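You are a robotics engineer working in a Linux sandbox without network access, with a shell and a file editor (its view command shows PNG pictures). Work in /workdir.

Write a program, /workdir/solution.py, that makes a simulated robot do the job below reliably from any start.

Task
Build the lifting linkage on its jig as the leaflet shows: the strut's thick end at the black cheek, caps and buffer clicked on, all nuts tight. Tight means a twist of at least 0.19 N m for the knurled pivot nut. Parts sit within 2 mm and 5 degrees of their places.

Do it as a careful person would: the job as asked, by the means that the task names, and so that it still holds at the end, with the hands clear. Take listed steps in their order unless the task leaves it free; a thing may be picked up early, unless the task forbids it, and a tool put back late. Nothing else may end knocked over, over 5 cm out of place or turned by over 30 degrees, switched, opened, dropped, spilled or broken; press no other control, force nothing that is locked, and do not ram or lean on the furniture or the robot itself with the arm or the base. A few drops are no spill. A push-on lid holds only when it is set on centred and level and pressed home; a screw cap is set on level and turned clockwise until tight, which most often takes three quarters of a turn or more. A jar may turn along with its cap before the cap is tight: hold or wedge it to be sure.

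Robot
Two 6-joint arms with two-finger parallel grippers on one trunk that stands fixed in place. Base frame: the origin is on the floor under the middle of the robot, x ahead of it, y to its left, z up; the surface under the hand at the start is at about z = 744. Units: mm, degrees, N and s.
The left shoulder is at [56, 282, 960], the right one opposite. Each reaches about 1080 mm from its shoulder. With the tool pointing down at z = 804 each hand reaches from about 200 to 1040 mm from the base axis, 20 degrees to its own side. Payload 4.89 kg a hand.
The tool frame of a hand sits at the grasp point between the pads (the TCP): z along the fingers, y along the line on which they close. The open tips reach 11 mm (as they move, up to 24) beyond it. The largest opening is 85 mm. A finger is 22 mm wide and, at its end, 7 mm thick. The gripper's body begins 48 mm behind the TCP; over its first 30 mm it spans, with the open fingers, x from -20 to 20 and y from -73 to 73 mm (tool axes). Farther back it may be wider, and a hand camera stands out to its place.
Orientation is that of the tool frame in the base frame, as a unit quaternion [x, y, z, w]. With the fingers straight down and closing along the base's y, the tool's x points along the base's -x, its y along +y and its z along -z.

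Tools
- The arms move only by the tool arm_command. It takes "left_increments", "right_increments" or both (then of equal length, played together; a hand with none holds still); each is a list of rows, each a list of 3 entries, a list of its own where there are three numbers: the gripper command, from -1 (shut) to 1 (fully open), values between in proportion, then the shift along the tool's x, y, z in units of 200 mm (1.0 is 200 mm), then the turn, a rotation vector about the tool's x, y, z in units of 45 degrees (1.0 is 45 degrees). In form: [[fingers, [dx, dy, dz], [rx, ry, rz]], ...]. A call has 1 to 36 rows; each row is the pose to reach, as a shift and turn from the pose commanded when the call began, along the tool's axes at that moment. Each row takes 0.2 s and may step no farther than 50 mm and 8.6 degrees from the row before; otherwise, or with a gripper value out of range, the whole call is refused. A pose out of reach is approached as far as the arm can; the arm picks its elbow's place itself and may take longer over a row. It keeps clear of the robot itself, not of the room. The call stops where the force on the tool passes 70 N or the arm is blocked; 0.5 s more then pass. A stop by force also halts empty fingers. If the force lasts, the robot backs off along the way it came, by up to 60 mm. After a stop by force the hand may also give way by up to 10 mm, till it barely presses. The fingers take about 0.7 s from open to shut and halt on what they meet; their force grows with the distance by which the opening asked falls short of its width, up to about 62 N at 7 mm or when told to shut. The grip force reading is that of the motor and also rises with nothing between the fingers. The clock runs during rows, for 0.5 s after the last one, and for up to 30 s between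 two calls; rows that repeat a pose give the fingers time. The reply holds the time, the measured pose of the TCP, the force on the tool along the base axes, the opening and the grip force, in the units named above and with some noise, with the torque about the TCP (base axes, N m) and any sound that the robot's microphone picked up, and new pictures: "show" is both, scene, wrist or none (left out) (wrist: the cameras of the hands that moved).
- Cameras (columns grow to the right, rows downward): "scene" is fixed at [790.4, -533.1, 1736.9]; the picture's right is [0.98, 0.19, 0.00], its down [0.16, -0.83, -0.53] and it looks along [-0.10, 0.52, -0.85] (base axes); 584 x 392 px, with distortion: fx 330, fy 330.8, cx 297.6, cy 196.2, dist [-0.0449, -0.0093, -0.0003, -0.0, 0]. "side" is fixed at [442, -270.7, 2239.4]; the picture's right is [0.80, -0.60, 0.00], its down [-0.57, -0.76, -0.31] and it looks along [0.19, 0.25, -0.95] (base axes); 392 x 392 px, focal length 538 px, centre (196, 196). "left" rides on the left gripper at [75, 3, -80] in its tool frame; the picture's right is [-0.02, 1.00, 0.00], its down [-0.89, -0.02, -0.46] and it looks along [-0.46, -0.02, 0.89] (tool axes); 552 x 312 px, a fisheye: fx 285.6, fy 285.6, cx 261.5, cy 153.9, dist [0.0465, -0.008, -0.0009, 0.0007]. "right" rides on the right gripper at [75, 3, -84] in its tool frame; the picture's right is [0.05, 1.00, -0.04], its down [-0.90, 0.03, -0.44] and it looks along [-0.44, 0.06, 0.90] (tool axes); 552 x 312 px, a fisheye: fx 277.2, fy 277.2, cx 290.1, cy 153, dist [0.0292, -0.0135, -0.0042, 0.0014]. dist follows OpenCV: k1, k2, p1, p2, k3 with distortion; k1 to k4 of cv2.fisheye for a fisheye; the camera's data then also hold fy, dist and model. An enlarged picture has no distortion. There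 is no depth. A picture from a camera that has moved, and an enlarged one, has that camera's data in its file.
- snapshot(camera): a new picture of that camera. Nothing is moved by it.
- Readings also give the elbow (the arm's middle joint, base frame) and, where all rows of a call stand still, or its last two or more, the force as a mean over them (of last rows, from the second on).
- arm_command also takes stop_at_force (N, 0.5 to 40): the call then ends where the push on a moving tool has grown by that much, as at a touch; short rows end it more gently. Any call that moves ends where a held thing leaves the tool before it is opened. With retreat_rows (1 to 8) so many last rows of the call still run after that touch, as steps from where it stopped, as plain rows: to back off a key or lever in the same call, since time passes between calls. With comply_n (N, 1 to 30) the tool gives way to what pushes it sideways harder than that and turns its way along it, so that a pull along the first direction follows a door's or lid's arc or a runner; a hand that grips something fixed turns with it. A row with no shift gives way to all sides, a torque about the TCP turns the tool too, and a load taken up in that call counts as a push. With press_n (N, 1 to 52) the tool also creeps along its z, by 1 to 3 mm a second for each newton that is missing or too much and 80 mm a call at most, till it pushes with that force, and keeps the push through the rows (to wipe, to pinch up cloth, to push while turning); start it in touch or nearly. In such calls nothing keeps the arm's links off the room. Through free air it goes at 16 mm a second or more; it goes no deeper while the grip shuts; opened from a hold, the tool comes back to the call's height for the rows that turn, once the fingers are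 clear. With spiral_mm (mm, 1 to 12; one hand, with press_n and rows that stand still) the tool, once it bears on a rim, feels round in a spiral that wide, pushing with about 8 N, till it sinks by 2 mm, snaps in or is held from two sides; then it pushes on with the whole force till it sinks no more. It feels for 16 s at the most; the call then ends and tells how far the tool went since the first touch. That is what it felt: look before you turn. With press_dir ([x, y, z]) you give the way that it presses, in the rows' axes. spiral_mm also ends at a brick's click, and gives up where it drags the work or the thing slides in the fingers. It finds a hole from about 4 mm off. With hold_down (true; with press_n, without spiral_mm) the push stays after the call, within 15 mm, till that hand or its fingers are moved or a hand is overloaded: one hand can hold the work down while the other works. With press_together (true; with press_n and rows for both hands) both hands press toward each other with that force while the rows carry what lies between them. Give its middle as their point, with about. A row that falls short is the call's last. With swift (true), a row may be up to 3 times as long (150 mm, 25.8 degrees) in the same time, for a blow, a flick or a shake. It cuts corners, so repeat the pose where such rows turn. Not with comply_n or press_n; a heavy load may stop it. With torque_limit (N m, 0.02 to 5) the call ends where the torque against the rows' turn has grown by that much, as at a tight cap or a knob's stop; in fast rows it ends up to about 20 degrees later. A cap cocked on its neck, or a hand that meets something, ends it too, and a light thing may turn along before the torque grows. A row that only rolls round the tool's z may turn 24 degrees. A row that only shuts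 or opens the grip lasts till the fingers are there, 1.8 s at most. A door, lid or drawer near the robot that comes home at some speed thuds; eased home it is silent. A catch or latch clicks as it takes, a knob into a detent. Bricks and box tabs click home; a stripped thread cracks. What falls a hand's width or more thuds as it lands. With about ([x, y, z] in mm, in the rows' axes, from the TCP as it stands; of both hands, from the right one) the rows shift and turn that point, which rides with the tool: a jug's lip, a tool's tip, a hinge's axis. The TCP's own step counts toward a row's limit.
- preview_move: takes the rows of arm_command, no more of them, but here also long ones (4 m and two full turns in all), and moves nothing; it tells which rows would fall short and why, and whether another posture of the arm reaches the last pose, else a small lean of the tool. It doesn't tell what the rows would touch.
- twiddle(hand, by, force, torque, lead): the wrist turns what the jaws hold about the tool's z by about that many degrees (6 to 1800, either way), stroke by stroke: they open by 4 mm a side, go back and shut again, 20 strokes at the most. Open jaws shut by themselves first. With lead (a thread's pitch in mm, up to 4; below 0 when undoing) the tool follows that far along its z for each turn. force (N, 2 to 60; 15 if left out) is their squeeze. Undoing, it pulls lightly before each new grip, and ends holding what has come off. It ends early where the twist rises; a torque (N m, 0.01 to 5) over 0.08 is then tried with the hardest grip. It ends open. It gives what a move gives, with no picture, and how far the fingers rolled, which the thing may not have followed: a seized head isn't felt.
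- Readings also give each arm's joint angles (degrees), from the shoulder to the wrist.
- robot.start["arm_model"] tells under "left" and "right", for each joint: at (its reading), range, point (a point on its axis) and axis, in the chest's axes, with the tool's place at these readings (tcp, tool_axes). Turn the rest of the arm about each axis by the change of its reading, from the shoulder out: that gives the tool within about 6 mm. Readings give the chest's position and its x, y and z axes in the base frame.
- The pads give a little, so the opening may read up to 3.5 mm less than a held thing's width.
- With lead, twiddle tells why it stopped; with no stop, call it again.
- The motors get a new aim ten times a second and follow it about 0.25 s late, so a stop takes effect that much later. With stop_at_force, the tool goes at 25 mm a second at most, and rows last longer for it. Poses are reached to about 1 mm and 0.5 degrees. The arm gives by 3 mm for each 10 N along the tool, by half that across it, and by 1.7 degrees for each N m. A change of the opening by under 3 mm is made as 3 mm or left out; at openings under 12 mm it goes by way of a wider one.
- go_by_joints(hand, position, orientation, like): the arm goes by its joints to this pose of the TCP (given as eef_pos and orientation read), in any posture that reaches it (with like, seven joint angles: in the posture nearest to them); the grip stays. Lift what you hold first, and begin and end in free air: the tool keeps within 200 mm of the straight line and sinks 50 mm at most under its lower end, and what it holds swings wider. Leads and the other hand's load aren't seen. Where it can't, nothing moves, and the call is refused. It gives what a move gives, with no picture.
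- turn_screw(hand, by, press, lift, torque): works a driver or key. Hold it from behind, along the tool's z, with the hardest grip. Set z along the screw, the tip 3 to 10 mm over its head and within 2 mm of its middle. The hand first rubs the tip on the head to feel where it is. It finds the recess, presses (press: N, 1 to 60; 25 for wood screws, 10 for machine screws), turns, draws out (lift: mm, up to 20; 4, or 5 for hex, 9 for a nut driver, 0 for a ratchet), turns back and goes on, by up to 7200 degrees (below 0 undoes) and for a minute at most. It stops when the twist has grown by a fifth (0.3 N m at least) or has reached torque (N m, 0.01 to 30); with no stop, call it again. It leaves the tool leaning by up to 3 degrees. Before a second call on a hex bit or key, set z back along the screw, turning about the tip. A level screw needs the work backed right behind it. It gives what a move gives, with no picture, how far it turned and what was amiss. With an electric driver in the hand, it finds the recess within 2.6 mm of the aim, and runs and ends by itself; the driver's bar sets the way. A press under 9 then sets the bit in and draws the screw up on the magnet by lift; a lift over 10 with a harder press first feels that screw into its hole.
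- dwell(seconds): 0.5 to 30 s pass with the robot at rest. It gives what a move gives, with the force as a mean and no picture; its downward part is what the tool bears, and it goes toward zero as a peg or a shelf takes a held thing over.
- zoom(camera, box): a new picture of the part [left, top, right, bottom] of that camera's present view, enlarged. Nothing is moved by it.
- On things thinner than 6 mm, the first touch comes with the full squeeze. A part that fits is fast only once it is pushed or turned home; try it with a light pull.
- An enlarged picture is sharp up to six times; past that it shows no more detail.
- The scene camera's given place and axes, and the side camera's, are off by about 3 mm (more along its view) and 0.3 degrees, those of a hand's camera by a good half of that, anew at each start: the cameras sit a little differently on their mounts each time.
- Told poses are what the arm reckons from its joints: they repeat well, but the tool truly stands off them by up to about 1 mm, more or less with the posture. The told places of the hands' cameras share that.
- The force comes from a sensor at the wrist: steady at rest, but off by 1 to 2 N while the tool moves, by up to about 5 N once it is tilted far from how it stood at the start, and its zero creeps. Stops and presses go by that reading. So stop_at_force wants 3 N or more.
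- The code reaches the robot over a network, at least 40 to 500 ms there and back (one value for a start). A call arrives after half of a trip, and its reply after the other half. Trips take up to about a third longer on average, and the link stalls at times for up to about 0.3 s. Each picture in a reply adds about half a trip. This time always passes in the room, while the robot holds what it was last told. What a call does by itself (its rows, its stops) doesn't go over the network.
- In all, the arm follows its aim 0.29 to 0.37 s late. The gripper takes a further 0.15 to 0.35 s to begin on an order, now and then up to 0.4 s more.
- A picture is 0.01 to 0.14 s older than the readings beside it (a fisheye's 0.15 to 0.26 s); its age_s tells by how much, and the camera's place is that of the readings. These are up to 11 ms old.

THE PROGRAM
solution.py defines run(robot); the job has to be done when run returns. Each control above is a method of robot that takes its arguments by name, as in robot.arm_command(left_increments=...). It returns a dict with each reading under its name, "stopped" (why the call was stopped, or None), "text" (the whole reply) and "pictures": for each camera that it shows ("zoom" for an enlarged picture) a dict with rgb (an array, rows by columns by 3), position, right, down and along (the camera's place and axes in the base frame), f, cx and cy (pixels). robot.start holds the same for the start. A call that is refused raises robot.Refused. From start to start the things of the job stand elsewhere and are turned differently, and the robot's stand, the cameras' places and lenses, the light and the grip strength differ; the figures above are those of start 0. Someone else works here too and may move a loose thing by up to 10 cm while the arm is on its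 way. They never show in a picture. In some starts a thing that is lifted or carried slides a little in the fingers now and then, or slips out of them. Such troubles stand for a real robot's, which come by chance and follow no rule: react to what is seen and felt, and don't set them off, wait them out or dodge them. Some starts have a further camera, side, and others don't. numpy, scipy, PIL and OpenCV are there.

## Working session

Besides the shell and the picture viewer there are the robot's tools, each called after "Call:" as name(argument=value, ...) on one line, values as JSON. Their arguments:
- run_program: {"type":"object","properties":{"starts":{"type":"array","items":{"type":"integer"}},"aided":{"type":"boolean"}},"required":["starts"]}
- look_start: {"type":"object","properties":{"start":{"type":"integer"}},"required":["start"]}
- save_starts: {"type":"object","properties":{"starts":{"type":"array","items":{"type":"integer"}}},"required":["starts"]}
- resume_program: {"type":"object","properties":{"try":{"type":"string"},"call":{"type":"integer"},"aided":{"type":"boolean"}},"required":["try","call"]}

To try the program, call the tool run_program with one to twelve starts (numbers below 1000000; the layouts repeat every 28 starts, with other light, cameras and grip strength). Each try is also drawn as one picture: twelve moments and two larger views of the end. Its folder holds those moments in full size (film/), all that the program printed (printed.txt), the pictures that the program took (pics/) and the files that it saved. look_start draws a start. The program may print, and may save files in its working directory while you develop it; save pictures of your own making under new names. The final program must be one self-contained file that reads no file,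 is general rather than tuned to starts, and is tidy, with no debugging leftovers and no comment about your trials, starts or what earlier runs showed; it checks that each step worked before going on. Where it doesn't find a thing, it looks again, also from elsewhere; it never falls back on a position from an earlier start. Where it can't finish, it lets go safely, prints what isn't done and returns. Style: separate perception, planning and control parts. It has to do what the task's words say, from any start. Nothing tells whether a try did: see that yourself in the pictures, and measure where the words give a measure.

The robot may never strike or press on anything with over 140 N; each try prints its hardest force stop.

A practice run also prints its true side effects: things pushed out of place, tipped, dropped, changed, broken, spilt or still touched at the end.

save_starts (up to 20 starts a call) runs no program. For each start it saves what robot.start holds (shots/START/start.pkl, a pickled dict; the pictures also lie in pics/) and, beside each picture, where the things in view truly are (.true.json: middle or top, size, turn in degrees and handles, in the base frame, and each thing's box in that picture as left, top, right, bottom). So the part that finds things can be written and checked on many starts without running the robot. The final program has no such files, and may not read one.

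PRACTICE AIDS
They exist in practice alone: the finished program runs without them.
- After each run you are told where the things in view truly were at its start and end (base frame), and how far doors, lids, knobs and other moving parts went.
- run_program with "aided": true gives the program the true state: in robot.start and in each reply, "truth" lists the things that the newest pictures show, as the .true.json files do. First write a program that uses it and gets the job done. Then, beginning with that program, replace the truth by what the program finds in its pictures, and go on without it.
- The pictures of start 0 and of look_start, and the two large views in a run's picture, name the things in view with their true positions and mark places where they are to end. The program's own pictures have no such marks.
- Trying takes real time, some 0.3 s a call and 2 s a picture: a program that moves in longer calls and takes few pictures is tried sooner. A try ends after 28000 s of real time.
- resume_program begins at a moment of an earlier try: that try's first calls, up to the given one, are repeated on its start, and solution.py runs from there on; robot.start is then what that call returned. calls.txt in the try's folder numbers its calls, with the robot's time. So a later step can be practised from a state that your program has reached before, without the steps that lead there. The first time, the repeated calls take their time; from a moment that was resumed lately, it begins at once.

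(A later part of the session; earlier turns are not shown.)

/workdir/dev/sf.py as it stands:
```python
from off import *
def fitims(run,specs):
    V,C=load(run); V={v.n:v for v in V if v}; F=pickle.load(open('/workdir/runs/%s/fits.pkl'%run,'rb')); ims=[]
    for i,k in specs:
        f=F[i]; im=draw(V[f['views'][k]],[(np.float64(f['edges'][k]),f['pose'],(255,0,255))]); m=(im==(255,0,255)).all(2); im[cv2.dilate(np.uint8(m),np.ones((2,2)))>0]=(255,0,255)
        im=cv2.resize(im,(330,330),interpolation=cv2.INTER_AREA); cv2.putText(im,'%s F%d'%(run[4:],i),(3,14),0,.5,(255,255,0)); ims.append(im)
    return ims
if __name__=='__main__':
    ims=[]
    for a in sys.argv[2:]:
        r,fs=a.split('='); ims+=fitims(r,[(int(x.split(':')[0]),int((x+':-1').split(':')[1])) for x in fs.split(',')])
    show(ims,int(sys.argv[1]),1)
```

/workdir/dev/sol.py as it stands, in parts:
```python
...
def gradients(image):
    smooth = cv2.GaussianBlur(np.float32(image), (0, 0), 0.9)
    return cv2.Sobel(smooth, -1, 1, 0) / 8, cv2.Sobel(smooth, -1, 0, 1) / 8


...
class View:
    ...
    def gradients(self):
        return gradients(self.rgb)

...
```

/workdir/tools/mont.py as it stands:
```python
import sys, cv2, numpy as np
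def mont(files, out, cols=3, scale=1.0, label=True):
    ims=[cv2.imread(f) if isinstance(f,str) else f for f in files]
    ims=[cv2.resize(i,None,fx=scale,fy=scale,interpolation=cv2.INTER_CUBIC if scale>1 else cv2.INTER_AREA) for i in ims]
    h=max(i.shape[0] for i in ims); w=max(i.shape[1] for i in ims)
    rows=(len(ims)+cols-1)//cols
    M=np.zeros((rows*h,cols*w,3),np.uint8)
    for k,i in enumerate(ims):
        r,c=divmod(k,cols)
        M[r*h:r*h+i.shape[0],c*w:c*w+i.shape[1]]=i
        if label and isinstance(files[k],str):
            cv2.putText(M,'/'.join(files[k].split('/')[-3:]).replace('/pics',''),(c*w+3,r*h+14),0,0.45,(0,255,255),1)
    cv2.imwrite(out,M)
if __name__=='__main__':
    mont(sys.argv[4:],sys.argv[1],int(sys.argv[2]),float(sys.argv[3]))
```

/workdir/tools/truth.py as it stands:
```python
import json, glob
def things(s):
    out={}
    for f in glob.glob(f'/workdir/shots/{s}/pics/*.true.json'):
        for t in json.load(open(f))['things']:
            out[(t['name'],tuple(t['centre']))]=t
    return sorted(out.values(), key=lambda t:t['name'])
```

```bash
cd /workdir/dev && cat load.py; cat > t11.py <<'EOF'
from off import *
for d in sorted(glob.glob('/workdir/runs/02[135]_*')):
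    fs=sorted(glob.glob(d+'/pics/*_zoom.png'),key=lambda f:int(f.split('/')[-1].split('_')[0]))
    def m(f):
        rgb=cv2.imread(f); return 4*float(np.median(np.sqrt((gradients(rgb)[0][::4,::4]**2).mean(2))))
    im=cv2.imread(fs[2])
    print(d[-11:],'overview',np.round([m(f) for f in fs[1:12:3]],1),'close',np.round(np.percentile([m(f) for f in fs[24:70:3]],(10,50,90)),1),'bench',np.median(im[150:400,150:400].reshape(-1,3),0)[::-1])
EOF
python3 t11.py
```

```text
import sys,glob,pickle,json,time
sys.path[:0]=['/workdir/dev','/workdir/tools']
from sol import *
from mont import mont
from truth import things
np.set_printoptions(suppress=True, precision=2, linewidth=200)
class Cam(HandCamera):
    def __init__(s,told): s.told_mount=s.mount=told; s.white=np.full(3,230.)
def load(run):
    if not run.startswith('/'): run='/workdir/runs/'+run
    P=pickle.load(open(run+'/pics.pkl','rb')); files=sorted(glob.glob(run+'/pics/*_zoom.json'),key=lambda f:int(f.split('/')[-1].split('_')[0]))
    J=[(json.load(open(f)),f) for f in files]
    cams={}; V=[]; k=0
    for p in P:
        pic=dict(p['picture'])
        for kk in range(k,len(J)):
            if np.allclose(J[kk][0]['position'],pic['position']) and np.allclose(J[kk][0]['along'],pic['along']): break
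        else: V.append(None); continue
        k=kk+1
        pic['rgb']=cv2.imread(J[kk][1][:-4]+'png')[...,::-1].copy()
        c=cams.setdefault(p['cam'],Cam(p['told'])); c.mount=p['mount']
        v=View(pic,c,p['opening']); v.n=p['n']; v.file=J[kk][1][:-4]+'png'; V.append(v)
    return V,list(cams.values())
def save(name,rgb): cv2.imwrite('/workdir/view/'+name+'.png',np.uint8(np.clip(rgb,0,255))[...,::-1])
def draw(view,items,img=None,scale=1):
    img=cv2.resize(view.rgb,None,fx=scale,fy=scale,interpolation=cv2.INTER_CUBIC) if img is None else img
    for edges,pose,col in items:
        for u,v in (view.project(view.edge_points(edges_at(pose,edges)))+.5)*scale-.5:
            if 0<=u<img.shape[1]-1 and 0<=v<img.shape[0]-1: img[int(round(v)),int(round(u))]=col
    return img
021_start10 overview [2.8 3.  1.9 1.9] close [2.2 2.5 2.7] bench [ 85. 119.  98.]
021_start12 overview [1.3 1.2 1.7 1.6] close [0.8 1.5 1.8] bench [72. 84. 72.]
021_start13 overview [1.5 1.3 2.7 2.8] close [1.2 2.3 2.5] bench [103. 126. 110.]
021_start18 overview [2.1 2.2 2.5 2.6] close [2.  2.2 2.4] bench [139. 132. 118.]
021_start19 overview [1.4 1.3 2.  2. ] close [1.1 1.7 2.1] bench [74. 89. 77.]
/021_start2 overview [1.9 1.8 1.5 1.6] close [1.2 1.4 1.7] bench [94. 97. 90.]
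/021_start8 overview [2.1 2.2 2.1 2.1] close [1.4 1.7 1.9] bench [ 93. 123. 106.]
/023_start1 overview [2.7 2.8 2.3 2.3] close [2.1 2.3 2.7] bench [82. 98. 87.]
023_start11 overview [1.5 1.6 2.5 2.4] close [1.  1.2 2.2] bench [ 91. 112. 100.]
023_start13 overview [1.5 1.3 2.7 2.8] close [1.6 2.3 2.5] bench [103. 126. 110.]
023_start18 overview [2.1 2.2 2.5 2.6] close [2.  2.2 2.4] bench [140. 133. 119.]
/023_start4 overview [1.3 1.3 1.3 1.3] close [0.7 1.  1.2] bench [81. 99. 84.]
/023_start5 overview [2.2 2.2 1.6 1.5] close [1.2 1.4 1.9] bench [ 85. 103.  91.]
/023_start6 overview [1.6 1.5 1.5 1.4] close [0.8 1.1 1.3] bench [116. 107. 101.]
025_start17 overview [1.3 1.2 1.3 1.2] close [0.8 1.1 1.3] bench [85. 93. 87.]
025_start29 overview [2.  2.  2.6 2.6] close [1.5 1.7 2.5] bench [79. 92. 77.]
025_start31 overview [1.6 1.4 1.5 1.3] close [0.9 1.1 1.3] bench [140. 130. 128.]
025_start33 overview [2.3 2.2 1.5 1.5] close [1.4 1.7 2.2] bench [72. 97. 78.]
025_start36 overview [1.5 1.4 1.9 1.8] close [1.1 1.4 1.6] bench [85. 99. 79.]
025_start38 overview [2.  1.9 1.6 1.5] close [1.2 1.4 1.7] bench [ 90. 109.  95.]
/025_start5 overview [2.2 2.2 1.6 1.5] close [1.3 1.4 1.8] bench [ 82. 100.  89.]
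```

```bash
cd /workdir/dev && python3 sf.py 3 025_start33=34:0,34:1,34:2,53:0,53:1,53:2; grep -A1 "F34 id\|F48 id\|F53 id" ../runs/025_start33/log.txt
```

```text
   F34 identify [171, 173, 175]
   INSPECT gas strut [ 958. -115.  792.] sup 0.66 n 1853 tilt 63 z -28.7 True False
--
   F48 identify [385, 387, 389]
   INSPECT gas strut [ 969. -110.  772.] sup 0.54 n 1783 tilt 59 z -0.1 True True
--
   F53 identify [438, 440, 442]
   INSPECT gas strut [ 957. -117.  793.] sup 0.66 n 1886 tilt 62 z -4.6 True False
```

View /workdir/view/a.png

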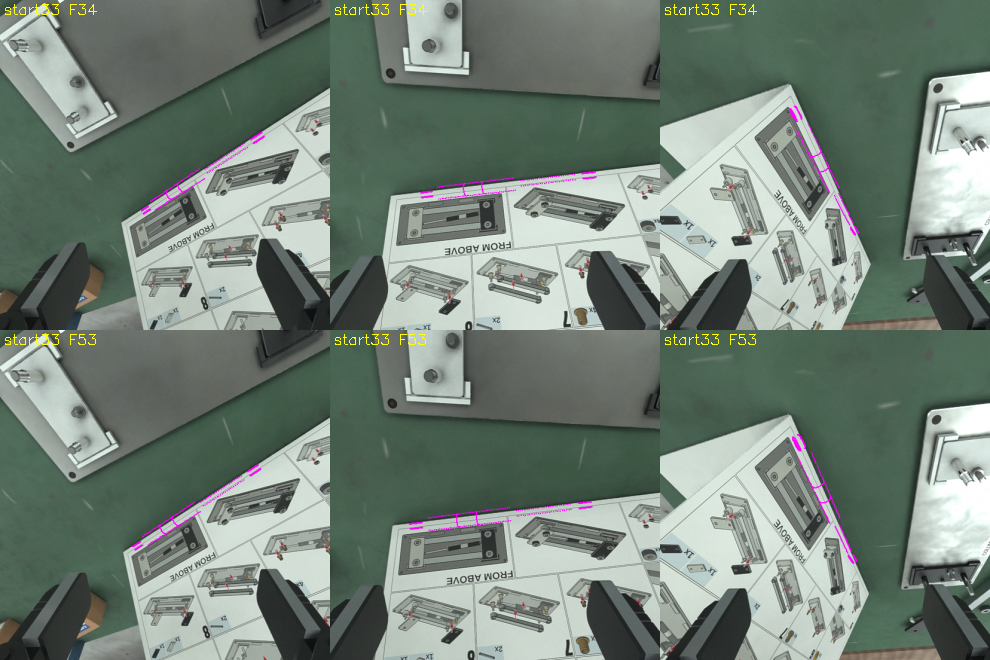

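```bash
cd /workdir/dev && python3 sf.py 3 025_start5=232:0,232:1,166:1,170:1,176:1,177:1; grep -n "KNOCKED\|SUSPECTS\|INSPECT\|left the tool;\| LEG.*\(bar\|strut\)" ../runs/025_start5/log.txt | grep -v TROUBLE| cut -c1-170
```

```text
101: LEG right gas strut last cost 5.5 w 19 [ 517. -265.  753.] [  0.   1. -84.] -> [766.8 -39.1 771.5] [ -0.  -0. -89.]
105: LEG right gas strut stop cost 47.8 w 19 [ 516. -263.  754.] [  2. -10. -84.] -> [805.6 -61.3 761.8] [-10.   1.  -3.]
128: LEG right gas strut stop cost 27.4 w 19 [806. -61. 762.] [10. -1. -3.] -> [ 803.4 -101.2  761.8] [-10.   1.  -3.]
151: LEG right gas strut last cost 7.1 w 19 [ 803. -101.  762.] [10. -1. -3.] -> [766.8 -39.1 771.5] [ -0.  -0. -89.]
413: LEG right linkage bar last cost 4.2 w 26 [645. 182. 742.] [-0. -0. 70.] -> [808.8 -41.5 763.7] [-0. -0. 87.]
428:  #327 arm r rows 17  t 527.8 r2 p [719.7, 79.4, 858.3] F [-1.5, 0.5, 0.6] M [-0.09, -0.19, -0.01] o 0.0 26.0 stopped in row 9 (right hand): the held thing left the t
436:   SUSPECTS 336 [[617.0, 124.0, 742.0], [722.0, 170.0, 742.0], [693.0, 147.0, 743.0], [654.0, 129.0, 743.0]]
441:   INSPECT linkage bar [617. 124. 742.] sup 0.81 n 1086 tilt 0 z -0.1 True False
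446:   INSPECT linkage bar [722. 170. 742.] sup 0.56 n 558 tilt 4 z -21.8 False False
451:   INSPECT linkage bar [693. 147. 743.] sup 0.56 n 555 tilt 4 z -21.4 False False
456:   INSPECT linkage bar [654. 129. 743.] sup 0.49 n 748 tilt 3 z -12.5 True False
470:   SUSPECTS 385 [[617.0, 125.0, 741.0], [723.0, 172.0, 742.0], [579.0, -151.0, 741.0], [657.0, 130.0, 742.0]]
475:   INSPECT linkage bar [617. 125. 741.] sup 0.76 n 1086 tilt 1 z -0.7 True False
481:   INSPECT linkage bar [723. 172. 742.] sup 0.53 n 644 tilt 2 z -8.7 True False
486:   INSPECT linkage bar [ 579. -151.  741.] sup 0.38 n 1086 tilt 5 z -1.9 True True
491:   INSPECT linkage bar [657. 130. 742.] sup 0.50 n 741 tilt 3 z -13.8 True False
493: LEG right linkage bar last cost 4.1 w 26 [554. 118. 740.] [ 1.  0. 75.] -> [808.8 -41.5 763.7] [-0. -0. 87.]
501:   SUSPECTS 420 [[616.0, 125.0, 742.0], [551.0, 118.0, 742.0], [671.0, -143.0, 761.0], [698.0, 176.0, 742.0]]
506:   INSPECT linkage bar [616. 125. 742.] sup 0.74 n 1086 tilt 1 z -1.3 True True
521:   SUSPECTS 452 [[551.0, 117.0, 742.0], [723.0, 171.0, 742.0], [516.0, 121.0, 743.0], [570.0, 133.0, 741.0]]
526:   INSPECT linkage bar [551. 117. 742.] sup 0.71 n 1086 tilt 0 z -1.6 True True
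527: LEG right linkage bar last cost 4.2 w 26 [550. 118. 742.] [-0.  0. 78.] -> [808.8 -41.5 763.7] [-0. -0. 87.]
576: LEG left linkage bar last cost 4.5 w 26 [616. 125. 742.] [-0. -1. 89.] -> [724.9 -36.7 763.7] [-0. -0. 87.]
669:  #571 arm r rows 18  t 1035.3 r2 p [738.6, -258.9, 826.7] F [-1.7, -0.7, 0.1] M [0.1, -0.22, -0.02] o 7.7 1.8 stopped in row 13 (right hand): the held thing left the
676:   SUSPECTS 579 [[726.0, -290.0, 742.0], [751.0, -283.0, 742.0], [737.0, -120.0, 754.0], [756.0, -183.0, 783.0]]
681:   INSPECT outer head cheek [ 726. -290.  742.] sup 0.97 n 558 tilt 0 z -0.1 True True
696:  #595 arm r rows 10  t 1078.6 r2 p [753.7, -196.8, 845.2] F [-1.1, -1.0, 0.5] M [0.16, -0.15, -0.01] o 0.0 20.4 stopped in row 8 (right hand): the held thing left th
703:   SUSPECTS 603 [[746.0, -281.0, 743.0], [772.0, -282.0, 742.0], [758.0, -178.0, 783.0], [980.0, -37.0, 754.0]]
708:   INSPECT outer head cheek [ 746. -281.  743.] sup 0.94 n 558 tilt 0 z -0.3 True True
```

View /workdir/view/a.png

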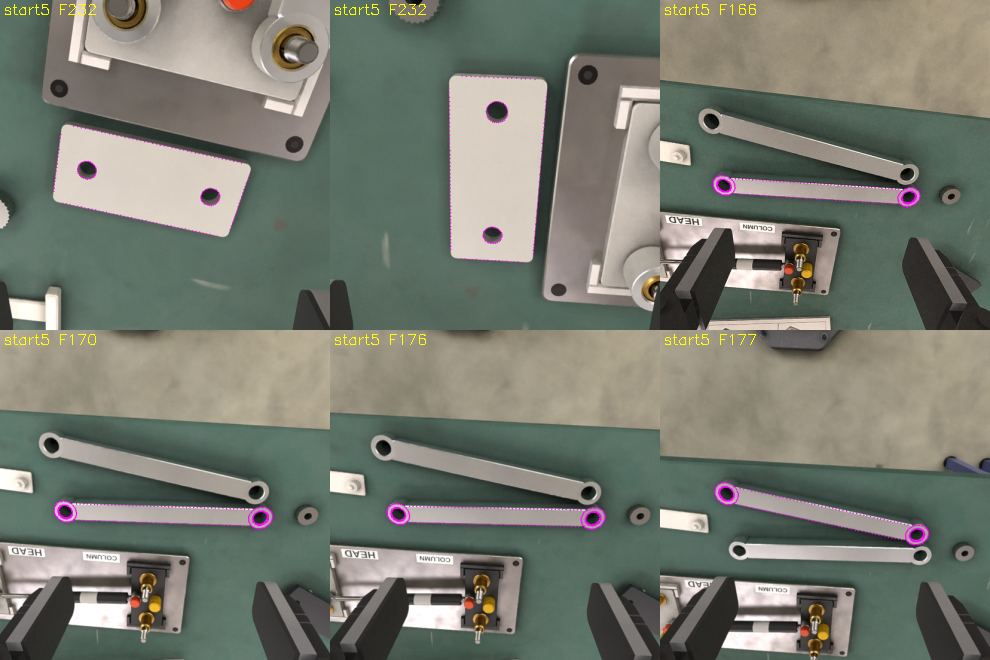

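```bash
cd /workdir && awk '/^SEAT 0 /{f=1} f' runs/025_start29/log.txt | sed -E "s/, 'press_dir[^}]*//" | cut -c1-200 | grep -v "arm . rows [0-9]*  t" | head -24; cd dev; python3 sf.py 3 025_start29=4:1,6:0,6:1
```

```text
SEAT 0 pinned column cheek in its pocket call 70 cpu 49 {'snapshot': 2, 'arm_command': 84, 'zoom': 26} t= 176.7
TROUBLE Trouble ('there is no way to its seat',)
 LEG left pinned column cheek last cost 4.2 w 56 [714. 350. 734.] [ 0.  0. -1.] -> [678.3 235.8 744.4] [-0. -0.  9.]
   F2 locate sup 0.71 n 430 [-0.22 -0.01  0.64] [-0.13 -0.15 -0.08]
   F3 locate sup 0.71 n 430 [-0.    0.    0.01] [-0. -0. -0.]
   F4 locate sup 0.70 n 803 [ 0.1  -0.09 -0.19] [-0.   -0.07  0.  ]
   F5 locate sup 0.73 n 373 [ 0.02 -0.09 -0.07] [ 0.  0. -0.]
  #76 arm l rows 6 {'stop_at_force': 6.0} t 195.6 r1 p [702.3, 350.6, 756.5] F [-0.5, 0.3, 0.4] M [-0.04, -0.08, 0.0] o 63.6 0.1 stopped in row 6 (left hand): the force on the tool changed by as much 
TROUBLE Trouble ('the fingers met something',)
   SUSPECTS 82 [[714.0, 351.0, 735.0], [490.0, 207.0, 746.0], [489.0, 231.0, 747.0], [492.0, 174.0, 751.0]]
   F6 identify [84, 86, 88]
   INSPECT pinned column cheek [714. 351. 735.] sup 0.73 n 1284 tilt 0 z -0.2 True True
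 LEG left pinned column cheek last cost 8.5 w 12 [715. 350. 734.] [-0. -0. -1.] -> [678.3 235.8 744.4] [-0. -0.  9.]
   F7 locate sup 0.72 n 440 [-0.26 -0.12  0.29] [0.07 0.02 0.02]
   F8 locate sup 0.72 n 440 [-0.  0.  0.] [0. 0. 0.]
   F9 locate sup 0.67 n 839 [ 0.02 -0.11  0.06] [-0.07  0.01 -0.01]
   F10 locate sup 0.68 n 399 [ 0.14 -0.1  -0.15] [ 0.  0. -0.]
  #93 arm l rows 6 {'stop_at_force': 6.0} t 233.4 r1 p [756.2, 350.1, 779.4] F [0.3, 0.9, -0.4] M [-0.11, 0.04, -0.02] o 18.3 0.0 
   F11 check_hold sup 0.66 n 388 [-0.19 -0.16  0.  ] [-0.14  0.08  0.24]
   F12 check_hold sup 0.66 n 388 [-0.23 -0.16  0.1 ] [-0.09  0.15  0.26]
   F13 check_hold sup 0.66 n 385 [-0.01 -0.03  0.  ] [ 0.01 -0.01  0.03]
   F14 check_hold sup 0.66 n 385 [-0.07 -0.05  0.24] [0.09 0.19 0.08]
   F15 check_hold sup 0.63 n 383 [-0.02  0.06  0.  ] [ 0.06  0.05 -0.01]
   F16 check_hold sup 0.64 n 383 [-0.05  0.05  0.17] [0.08 0.16 0.  ]
```

View /workdir/view/a.png

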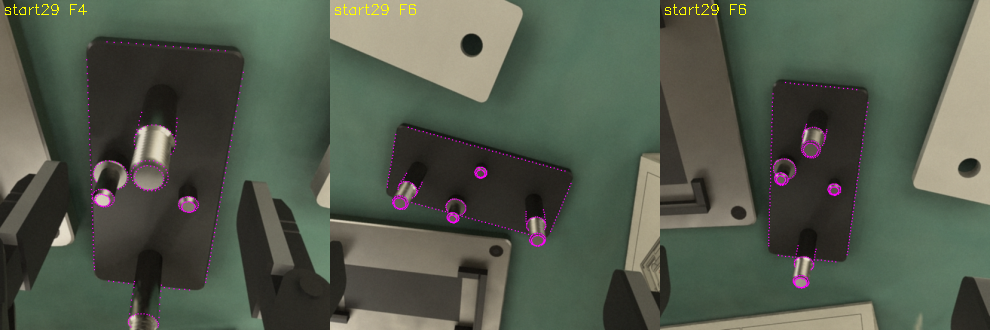

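```bash
cd /workdir && ls && wc -l dev/src/* && cat dev/src/10_geometry* dev/src/20_models*
```

```text
dev
log.txt
pics
runs
shots
solution.py
start0
tools
view
  191 dev/src/10_geometry.py
  275 dev/src/20_models.py
  308 dev/src/30_perception.py
  129 dev/src/35_survey.py
  156 dev/src/37_scene.py
   85 dev/src/40_reach.py
  259 dev/src/45_planner.py
  120 dev/src/50_control.py
  270 dev/src/55_fitter.py
  228 dev/src/60_job.py
 2021 total
"""Builds the lifting linkage on its jig, in the order that the leaflet shows.

Perception fits edge models of the parts to pictures from the hands' cameras.
Planning picks a hand, a grasp and, where needed, a place to set a part down in between.
Control moves the hands and does the guarded contacts. The job ties these together.
Units are mm, degrees and N; a pose is a 4 x 4 matrix.
"""
from contextlib import suppress
from dataclasses import dataclass
from functools import cached_property
from itertools import cycle, product
from operator import itemgetter

import cv2
import numpy as np
from numpy.linalg import inv, norm
from scipy import ndimage
from scipy.optimize import least_squares
from scipy.sparse.csgraph import dijkstra
from scipy.spatial.transform import Rotation

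# ======================================================================================
# Geometry
# ======================================================================================

UP = np.array([0.0, 0.0, 1.0])


def shift(x=0.0, y=0.0, z=0.0):
    pose = np.eye(4)
    pose[:3, 3] = x, y, z
    return pose


def turn(x=0.0, y=0.0, z=0.0):
    """The pose of a rotation vector."""
    pose = np.eye(4)
    pose[:3, :3] = cv2.Rodrigues(np.radians([x, y, z], dtype=float))[0]
    return pose


def place_of(pose):
    return pose[:3, 3]


def turn_of(pose):
    return Rotation.from_matrix(pose[:3, :3]).as_rotvec(degrees=True)


def heading(pose):
    return np.degrees(np.arctan2(pose[1, 0], pose[0, 0]))


def angle_between(a, b):
    return np.degrees(np.arctan2(norm(np.cross(a, b)), a @ b))


def tilt_of(pose):
    return angle_between(pose[:3, 2], UP)


def swing(a, b):
    """The shortest rotation vector that takes direction a to direction b."""
    axis = np.cross(a, b)
    return axis / max(norm(axis), 1e-12) * angle_between(a, b)


def moved(pose, by=(0, 0, 0), turned=(0, 0, 0)):
    """The pose turned about its own origin and shifted, both along the outer frame's axes."""
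    result = turn(*turned) @ pose
    result[:3, 3] = place_of(pose) + by
    return result


def raised(pose, height):
    return shift(z=height) @ pose


def midway(first, second):
    return moved(first, (place_of(second) - place_of(first)) / 2, turn_of(second @ inv(first)) / 2)


def carry(pose, points):
    return np.asarray(points, float) @ pose[:3, :3].T + place_of(pose)


def lattice(*axes):
    return np.stack(np.meshgrid(*axes, indexing="ij"), -1).reshape(-1, len(axes)).astype(float)


class Solids:
    """A union of prisms with rounded corners, each given as (pose, half sizes, corner radius)."""

    def __init__(self, prisms=()):
        self.prisms = list(prisms)

    def __add__(self, other):
        return Solids(self.prisms + other.prisms)

    def at(self, pose):
        return Solids((pose @ own, half, corner) for own, half, corner in self.prisms)

    def near(self, point, reach):
        return Solids(p for p in self.prisms if norm(place_of(p[0]) - point) < reach + norm(p[1]))

    @cached_property
    def _arrays(self):
        return [np.array(column, np.float32) for column in zip(*self.prisms)]

    def distance(self, points):
        """The signed distance of each point from the union."""
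        if not self.prisms:
            return np.full(len(points), 1e3)
        poses, half, corner = self._arrays
        local = (np.float32(points) - poses[:, None, :3, 3]) @ poses[:, :3, :3]
        x, y, z = np.moveaxis(np.abs(local) - half[:, None], -1, 0)
        corner = corner[:, None]
        return self._outside(self._outside(x + corner, y + corner) - corner, z).min(0)

    @staticmethod
    def _outside(a, b):
        return np.sqrt(np.maximum(a, 0) ** 2 + np.maximum(b, 0) ** 2) + np.maximum(a, b).clip(None, 0)

    def skin(self, spacing=7.0):
        """Points along the upright faces of the prisms."""
        points = []
        for pose, half, corner in self.prisms:
            grid = lattice(*[np.linspace(-h, h, 2 * int(h / spacing) + 3) for h in half[:2]],
                           np.linspace(-half[2], half[2], int(2 * half[2] / spacing) + 2))
            grid = grid[np.isclose(abs(grid[:, :2]), half[:2]).any(1)]
            core = grid[:, :2].clip(corner - half[:2], half[:2] - corner)
            outward = grid[:, :2] - core
            grid[:, :2] = core + corner * outward / (norm(outward, axis=1, keepdims=True) + 1e-9)
            points.append(carry(pose, grid))
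        return np.vstack(points)

    def hide(self, points, eye):
        """Which points cannot be seen from the eye."""
        length = norm(eye - points, axis=1)
        rays = (eye - points) / length[:, None]
        gone = np.full(len(points), 0.8)
        hidden = np.zeros(len(points), bool)
        while (todo := np.flatnonzero(~hidden & (gone < length))).size:
            gap = self.distance(points[todo] + rays[todo] * gone[todo, None])
            hidden[todo] = gap < -0.25
            gone[todo] += np.maximum(gap, 0.8 + 0.03 * gone[todo].clip(None, 80))
        return hidden


def box(xs, ys, zs, corner=0.0):
    low, high = np.sort(np.array([xs, ys, zs], float)).T
    return Solids([(shift(*(low + high) / 2), (high - low) / 2, corner)])


def post(radius, zs, at=(0, 0)):
    return box(*[(middle - radius, middle + radius) for middle in at], zs, radius)


def union(solids):
    return sum(solids, Solids())


# An edge sample is a row: point (3), tangent (3) and, where the edge is a cylinder's outline,
# the signed radius by which it stands off that point on the cylinder's axis.

def ring(radius, z, at=(0, 0)):
    angles = np.linspace(0, 2 * np.pi, int(20 + 2 * radius), endpoint=False)
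    cos, sin, zero = np.cos(angles), np.sin(angles), 0 * angles
    return np.c_[at[0] + radius * cos, at[1] + radius * sin, z + zero, -sin, cos, zero, zero]


def line(start, end, spacing=2.5, radius=0.0):
    span = np.subtract(end, start, dtype=float)
    count = max(3, int(norm(span) / spacing))
    points = start + np.outer((np.arange(count) + 0.5) / count, span)
    return np.c_[points, np.tile(np.r_[span / norm(span), radius], (count, 1))]


def outline(radius, start, end, spacing=1.5):
    return np.vstack([line(start, end, spacing, sign * radius) for sign in (-1, 1)])


def frame(half_x, half_y, z, at=(0, 0), corner=1.0):
    x, y = half_x - corner, half_y - corner
    sides = [line((-x, s * half_y, z), (x, s * half_y, z)) for s in (-1, 1)]
    sides += [line((s * half_x, -y, z), (s * half_x, y, z)) for s in (-1, 1)]
    return edges_at(shift(*at), np.vstack(sides))


def edges_at(pose, edges):
    return np.c_[carry(pose, edges[:, :3]), edges[:, 3:6] @ pose[:3, :3].T, edges[:, 6]]
# ======================================================================================
# Models of the hand, the jig and the parts
# ======================================================================================

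FULL_OPENING = 85.4
FIRM = 52.0
POINTING_DOWN = turn(y=180)


def tip_reach(opening):
    """How far the fingertips stand beyond the TCP; the fingers swing on links."""
    return np.sqrt(57.5 ** 2 - (37 - (FULL_OPENING - opening) / 2) ** 2) - 33


def finger_solids(opening):
    """Both fingers and the palm, in the tool frame."""
    y, tip = opening / 2, tip_reach(opening)
    link = shift(0, 13.2, -77.5) @ turn(x=-np.degrees(np.arcsin((y - 5.7) / 57.5)))
    finger = (box((-11, 11), (y, y + 8), (tip - 38, tip))
              + box((-8, 8), (y + 8, y + 15), (tip - 32, tip - 10))
              + box((-14, 14), (y + 2, y + 22), (tip - 46, tip - 32))
              + box((-14, 14), (y + 14, y + 32), (-85, tip - 44))
              + box((-20, 20), (-6, 6), (0, 63.5)).at(link))
    return finger + finger.at(turn(z=180)) + box((-38, 38), (-42, 42), (-150, -66), 30)


def finger_points(opening):
    """Points on the hand's outside, its camera included, in the tool frame."""
    y, tip = opening / 2, tip_reach(opening)
    levels = ((0, 11, 8), (5, 11, 8), (10, 11, 13), (17, 11, 15), (25, 11, 17), (33, 14, 21),
              (40, 20, 25), (46, 20, 32), (60, 20, 34))
    finger = np.vstack([lattice(np.linspace(-x, x, 6), np.linspace(y, y + out, 3), [tip - back])
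                        for back, x, out in levels])
    body = lattice(np.linspace(-55, 100, 14), [-20, 0, 20], [-66])
    return np.vstack([finger, finger * (1, -1, 1), body])


POCKET_X, PIN_Y, EYE_X = 140.0, 42.0, 122.4
JIG_HEIGHT = 10.0
THREAD_PITCH, THREAD_LENGTH = 1.5, 9.0
JIG_HALF = (204.0, 84.0)
PINS = ((0, -PIN_Y), (0, PIN_Y))
COLUMN_STUD, HEAD_STUD, BUFFER_PEG = (18, -10), (-18, 10), (-14, 0)

# The jig's frame lies in the middle of its top face, with x from COLUMN to HEAD.
JIG_MARKS = np.vstack([frame(24, 50, 0, (s * POCKET_X, 0)) for s in (-1, 1)]
                      + [frame(30, 8, 0, (s * 62, -72)) for s in (-1, 1)]
                      + [ring(5.35, 0.2, at) for at in product((-194, 194), (-74, 74))])
JIG_RIM = frame(*JIG_HALF, 0, corner=8)
JIG_GUIDES = union((box((-35.3, 35.3), (62.3, 69.3), (0, 6.7))
                    + box((28.3, 35.3), (45, 62.3), (0, 6.7))
                    + box((-35.3, -28.3), (45, 62.3), (0, 6.7))).at(shift(x) @ turn(z=angle))
                   for x in (-POCKET_X, POCKET_X) for angle in (0, 180))
JIG_SOLIDS = JIG_GUIDES + box(*[(-half, half) for half in JIG_HALF], (-JIG_HEIGHT, 0), 6)


@dataclass(frozen=True, eq=False)
class Grasp:
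    tool: np.ndarray                # the tool's pose in the part's frame
    width: float
    cost: float
    slack: float = 7.0              # by how much wider the fingers come and go

    @property
    def opening(self):
        return self.width + self.slack

    @cached_property
    def points(self):
        """The outside of the hand, open and shut, in the tool frame."""
        return np.vstack([finger_points(self.opening), finger_points(self.width)[::3]])


def grasps(at, width, floor, yaws=(0,), pitches=(0,), depth=7.0, cost=0.0, about=np.eye(4)):
    """Grasps of a point, pitched about the closing axis, with the fingertips kept above a floor."""
    result = []
    for yaw, pitch in product(yaws, sorted({sign * pitch for pitch in pitches for sign in (-1, 1)})):
        slant = np.radians(abs(pitch))
        beyond = min(depth, (at[2] - floor - 11 * np.sin(slant)) / np.cos(slant))
        aside = np.sign(pitch) * min(5.0, 11 * np.tan(slant)) * (beyond < 3)
        tool = (shift(*at) @ about @ turn(z=yaw) @ POINTING_DOWN @ turn(y=pitch)
                @ shift(aside, 0, beyond + abs(aside) * np.tan(slant) - tip_reach(width)))
        result.append(Grasp(tool, width, cost))
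    return result


def plate_grasps():
    """Grasps across a cheek; the shallow ones serve where it leans with one edge on the bench."""
    return [grasp for y in (0, -12, 12, -24, 24, -36, 36)
            for floor, pitches, cost in ((1.3, (0, 8, 16), 0), (4.2, (0,), 20))
            for grasp in grasps((0, y, 4.5), 56, floor, (-90, 90), pitches, cost=cost + (y / 16) ** 2)]


ROUND_PITCHES = (0, 8, 16, 24, 32, 40)


@dataclass(frozen=True, eq=False)
class Kind:
    """A kind of part. Its frame has z upward when the part is built in."""
    name: str
    count: int
    solids: Solids
    edges: np.ndarray
    face: float                     # height of the flat outline by which it is searched for
    colours: tuple                  # pairs of a colour's name and points that show it
    least_support: float            # below this, a fit from afar is taken for something else
    grasps: list
    pushes: tuple                   # where fingertips can push it home: x, y, z and their opening
    symmetries: tuple = (np.eye(4),)
    rests: tuple = (0.0,)           # heights of its frame over the bench, as it may be found

    @cached_property
    def radius(self):
        return norm(self.edges[:, :2], axis=1).max()

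    @cached_property
    def skin(self):
        return self.solids.skin()

    @cached_property
    def middle(self):
        return np.array([0, 0, (self.skin[:, 2].max() / 2) if self.is_round else self.face])

    @cached_property
    def tumbles(self):
        """The turns about its middle by which it may have come to lie after a fall."""
        if self.is_round:
            turns = [turn(z=angle) @ turn(y=tilt) for tilt in range(0, 181, 30)
                     for angle in (range(0, 360, 20 if tilt == 90 else 30) if tilt % 180 else [0])]
        else:
            depth, length = np.ptp(self.edges[:, 1::-1], axis=0)
            turns = [turn(x, y) for x in np.linspace(-20, 20, 3 + 2 * int(depth / 60))
                     for y in np.linspace(-16, 16, 3 + 2 * int(length / 50))]
        return [shift(*self.middle) @ turned @ shift(*-self.middle) for turned in turns]

    @property
    def footing(self):
        return self.colours[0][1]

    @property
    def is_round(self):
        return self.symmetries is ANY_TURN


ANY_TURN = tuple(turn(z=angle) for angle in range(0, 360, 15))
HALF_TURN = (np.eye(4), turn(z=180))
PLATE = box((-28, 28), (-62, 62), (0, 7.6), 5)
PLATE_RIM = frame(28, 62, 7.4, corner=6)


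def pinned_cheek(name, colour, stud, pegs):
    solids = PLATE + post(7, (8, 15), stud) + post(4, (15, 28.3), stud)
    edges = [PLATE_RIM, ring(7, 14.6, stud), ring(4, 28.3, stud), ring(2.7, 29.6, stud)]
    for at in PINS:
        solids += post(6, (8, 39.7), at) + post(5, (39.7, 55.7), at)
        edges += [ring(6, 39.7, at), ring(4.6, 55.7, at), ring(3.6, 56.5, at),
                  outline(6, (*at, 20), (*at, 38), 3)]
    for at in pegs:
        solids += post(4, (8, 15.6), at)
        edges += [ring(4, 15.6, at), ring(2.7, 17, at)]
    by_pin = [grasp for at in PINS for grasp in grasps(
        (*at, 33), 12, 10, range(0, 360, 45), (0, 15, 30), depth=12, cost=8)]
    by_pin = [grasp for grasp in by_pin
              if solids.distance(carry(grasp.tool, finger_points(grasp.opening))).min() > 2]
    return Kind(name, 1, solids, np.vstack(edges), 7.4,
                ((colour, lattice((-20, 20), (-54, -30, 30, 54), [8])),), 0.52, plate_grasps() + by_pin,
                tuple((*at, 56.5, 0) for at in PINS))


def outer_cheek(name, colour):
    edges = np.vstack([frame(28, 62, 8, corner=6)] + [ring(6.3, 8, at) for at in PINS])
    return Kind(name, 1, PLATE, edges, 8.0, ((colour, lattice((-18, 18), (-52, -20, 20, 52), [8])),),
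                0.55, plate_grasps(), ((0, -19, 8, 0), (0, 19, 8, 0)), HALF_TURN, rests=(12.0, 0.0))


def linkage_bar():
    eyes = ((-POCKET_X, 0), (POCKET_X, 0))
    solids = box((-128, 128), (-13, 13), (0, 21.5)) + union(post(16.4, (0, 21), at) for at in eyes)
    edges = [ring(*rim, at) for at in eyes for rim in ((9.9, 21), (10.9, 22), (16.4, 21.5))]
    edges += [line((-124, y, 21.5), (124, y, 21.5), 5) for y in (-12.9, 12.9)]
    holds = [grasp for x in (0, -15, 15, -30, 30, -45, 45)
             for floor, pitches, cost in ((3, (0, 10, 20), 0), (12, (0,), 20))
             for grasp in grasps((x, 0, 12), 26, floor, (0,), pitches, 9, cost + (x / 10) ** 2)]
    return Kind("linkage bar", 2, solids, np.vstack(edges), 21.5,
                (("metal", lattice(range(-120, 121, 30), [0], [22])),), 0.6, holds,
                ((-118, 0, 22, 0), (118, 0, 22, 0)), HALF_TURN)


def gas_strut():
    """Its frame lies on its axis between the eyes, with x from the thick end to the rod's."""
    eyes = ((-EYE_X, 0), (EYE_X, 0))
    solids = ((post(9.3, (-108.4, 19.5)) + post(3.9, (-114, 114))).at(turn(y=90))
              + union(post(9, (-3.3, 3.3), at) for at in eyes))
    edges = [ring(radius, side * z, at) for at in eyes for side in (-1, 1)
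             for radius, z in ((4.4, 3.35), (5, 4), (8.4, 4), (9, 3.35))]
    edges += [outline(9.3, (-105, 0, 0), (17, 0, 0), 2.5), outline(3.9, (24, 0, 0), (104, 0, 0), 3)]
    edges += [edges_at(turn(y=90), ring(9.4, x)) for x in (-60, -31.5)]
    colours = (("black", lattice((-100, -85, -70, -20, -5, 10), [0], [0])),
               ("white", lattice((-50, -46, -42), [0], [0])))
    holds = grasps((-30, 0, 0), 18.6, -11, (0, 180), (0, 12, 24))
    holds += [grasp for x, cost in ((-30, 2), (-60, 16), (0, 16)) for roll in range(-90, 90, 10)
              for grasp in grasps((x, 0, 0), 18.6, -4, (0, 180), cost=cost, about=turn(x=roll))]
    return Kind("gas strut", 1, solids, np.vstack(edges), 0.0, colours, 0.42, holds,
                ((-90, 0, 9.3, 0), (95, 0, 3.9, 0)), (np.eye(4), turn(x=180)), rests=(20.0, 12.0))


def plug(name, count, colour, radius, height, chamfer):
    """A closed plastic cylinder that is pushed on to a stud."""
    shoulder, top = height - chamfer, radius - chamfer
    edges = [ring(radius, shoulder), ring(top, height), ring(radius, 0.3), ring(4.6, 0),
             outline(radius, (0, 0, 1), (0, 0, shoulder))]
    return Kind(name, count, post(radius, (0, shoulder)) + post(top, (shoulder, height)),
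                np.vstack(edges), shoulder, ((colour, ring(top / 2, height)[::4, :3]),), 0.56,
                grasps((0, 0, 0.6 * height), 2 * radius, 1.5, pitches=ROUND_PITCHES),
                ((0, 0, height, 0),), ANY_TURN)


COLUMN_CHEEK = pinned_cheek("pinned column cheek", "black", COLUMN_STUD, [BUFFER_PEG])
HEAD_CHEEK = pinned_cheek("pinned head cheek", "white", HEAD_STUD, [])
OUTER_COLUMN_CHEEK = outer_cheek("outer column cheek", "black")
OUTER_HEAD_CHEEK = outer_cheek("outer head cheek", "white")
BAR = linkage_bar()
STRUT = gas_strut()
CAP = plug("eye cap", 2, "red", 7.9, 9.6, 1.1)
BUFFER = plug("buffer", 1, "yellow", 9.5, 19.6, 2.0)
BUSH = Kind("flanged bush", 4, post(14, (0, 2.7)) + post(9.5, (2.7, 23.7)),
            np.vstack([ring(13.9, 2.7), ring(9.5, 23.7), ring(8.3, 25.6), ring(6.9, 25.6),
                       ring(13.9, 0.3), ring(6.9, 0), outline(9.5, (0, 0, 8), (0, 0, 23))]),
            24.6, (("bronze", ring(8.2, 25)[::4, :3]), ("hole", ring(2, 25)[::5, :3])), 0.39,
            grasps((0, 0, 17), 19, 6, pitches=ROUND_PITCHES, depth=9), ((0, 0, 25.6, 15),), ANY_TURN)
NUT = Kind("knurled pivot nut", 4, post(13.9, (0, 12)),
           np.vstack([ring(5.3, 12), ring(13.8, 12), ring(5.3, 0), ring(13.2, 0)]),
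           12.0, (("metal", ring(9.5, 12)[::4, :3]), ("hole", ring(1.5, 12)[::5, :3])), 0.63,
           grasps((0, 0, 7), 27.8, 2.5, pitches=ROUND_PITCHES), ((0, 0, 12, 15),), ANY_TURN)
KINDS = (COLUMN_CHEEK, HEAD_CHEEK, OUTER_COLUMN_CHEEK, OUTER_HEAD_CHEEK, BAR, STRUT,
         CAP, BUFFER, BUSH, NUT)

# Each colour as a share of white, and the least and the most by which the light may scale it.
COLOURS = {"white": ((0.9, 0.88, 0.85), 0.7, 1.5), "black": ((0.25, 0.25, 0.25), 0.2, 1.6),
           "metal": ((0.55, 0.54, 0.52), 0.6, 2.0), "hole": ((0.05, 0.05, 0.04), 0.0, 4.0),
           "red": ((0.82, 0.26, 0.18), 0.6, 1.4), "yellow": ((0.95, 0.78, 0.2), 0.7, 1.4),
           "bronze": ((0.43, 0.36, 0.19), 0.6, 1.6)}


@dataclass(frozen=True, eq=False)
class Seat:
    """Where a part belongs, in the jig's frame."""
    kind: Kind
    where: str
    pose: np.ndarray
    entry: float                    # how far above its place the part first meets a pin or a guide
    force: float = 15.0             # the push that it may take to get there

    def __str__(self):
        return f"{self.kind.name} {self.where}"


def leaflet():
    """The seats in the order of the leaflet."""
    column, head = shift(-POCKET_X), shift(POCKET_X)
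    studs = {"column": column @ shift(*COLUMN_STUD), "head": head @ shift(*HEAD_STUD)}
    rows = {"rear": PIN_Y, "front": -PIN_Y}
    pins = {f"on the {row} {end} pin": cheek @ shift(0, y)
            for end, cheek in (("column", column), ("head", head)) for row, y in rows.items()}
    slant = np.degrees(np.arctan2(*place_of(studs["head"])[1::-1]))
    return [Seat(COLUMN_CHEEK, "in its pocket", column, 6.7),
            Seat(HEAD_CHEEK, "in its pocket", head, 6.7),
            Seat(STRUT, "on the studs", shift(z=19) @ turn(z=slant), 14.6),
            *(Seat(CAP, f"on the {end} stud", raised(stud, 23), 6.6, FIRM) for end, stud in studs.items()),
            Seat(BUFFER, "on its peg", column @ shift(*BUFFER_PEG, 8), 9.0, FIRM),
            *(Seat(BUSH, where, raised(pin, 8), 48.5) for where, pin in pins.items()),
            *(Seat(BAR, f"on the {row} bushes", shift(0, y, 11.2), 22.4, FIRM) for row, y in rows.items()),
            Seat(OUTER_COLUMN_CHEEK, "on its pins", raised(column, 33.6), 22.9),
            Seat(OUTER_HEAD_CHEEK, "on its pins", raised(head, 33.6), 22.9),
            *(Seat(NUT, where, raised(pin, 41.6), 14.9) for where, pin in pins.items())]
```

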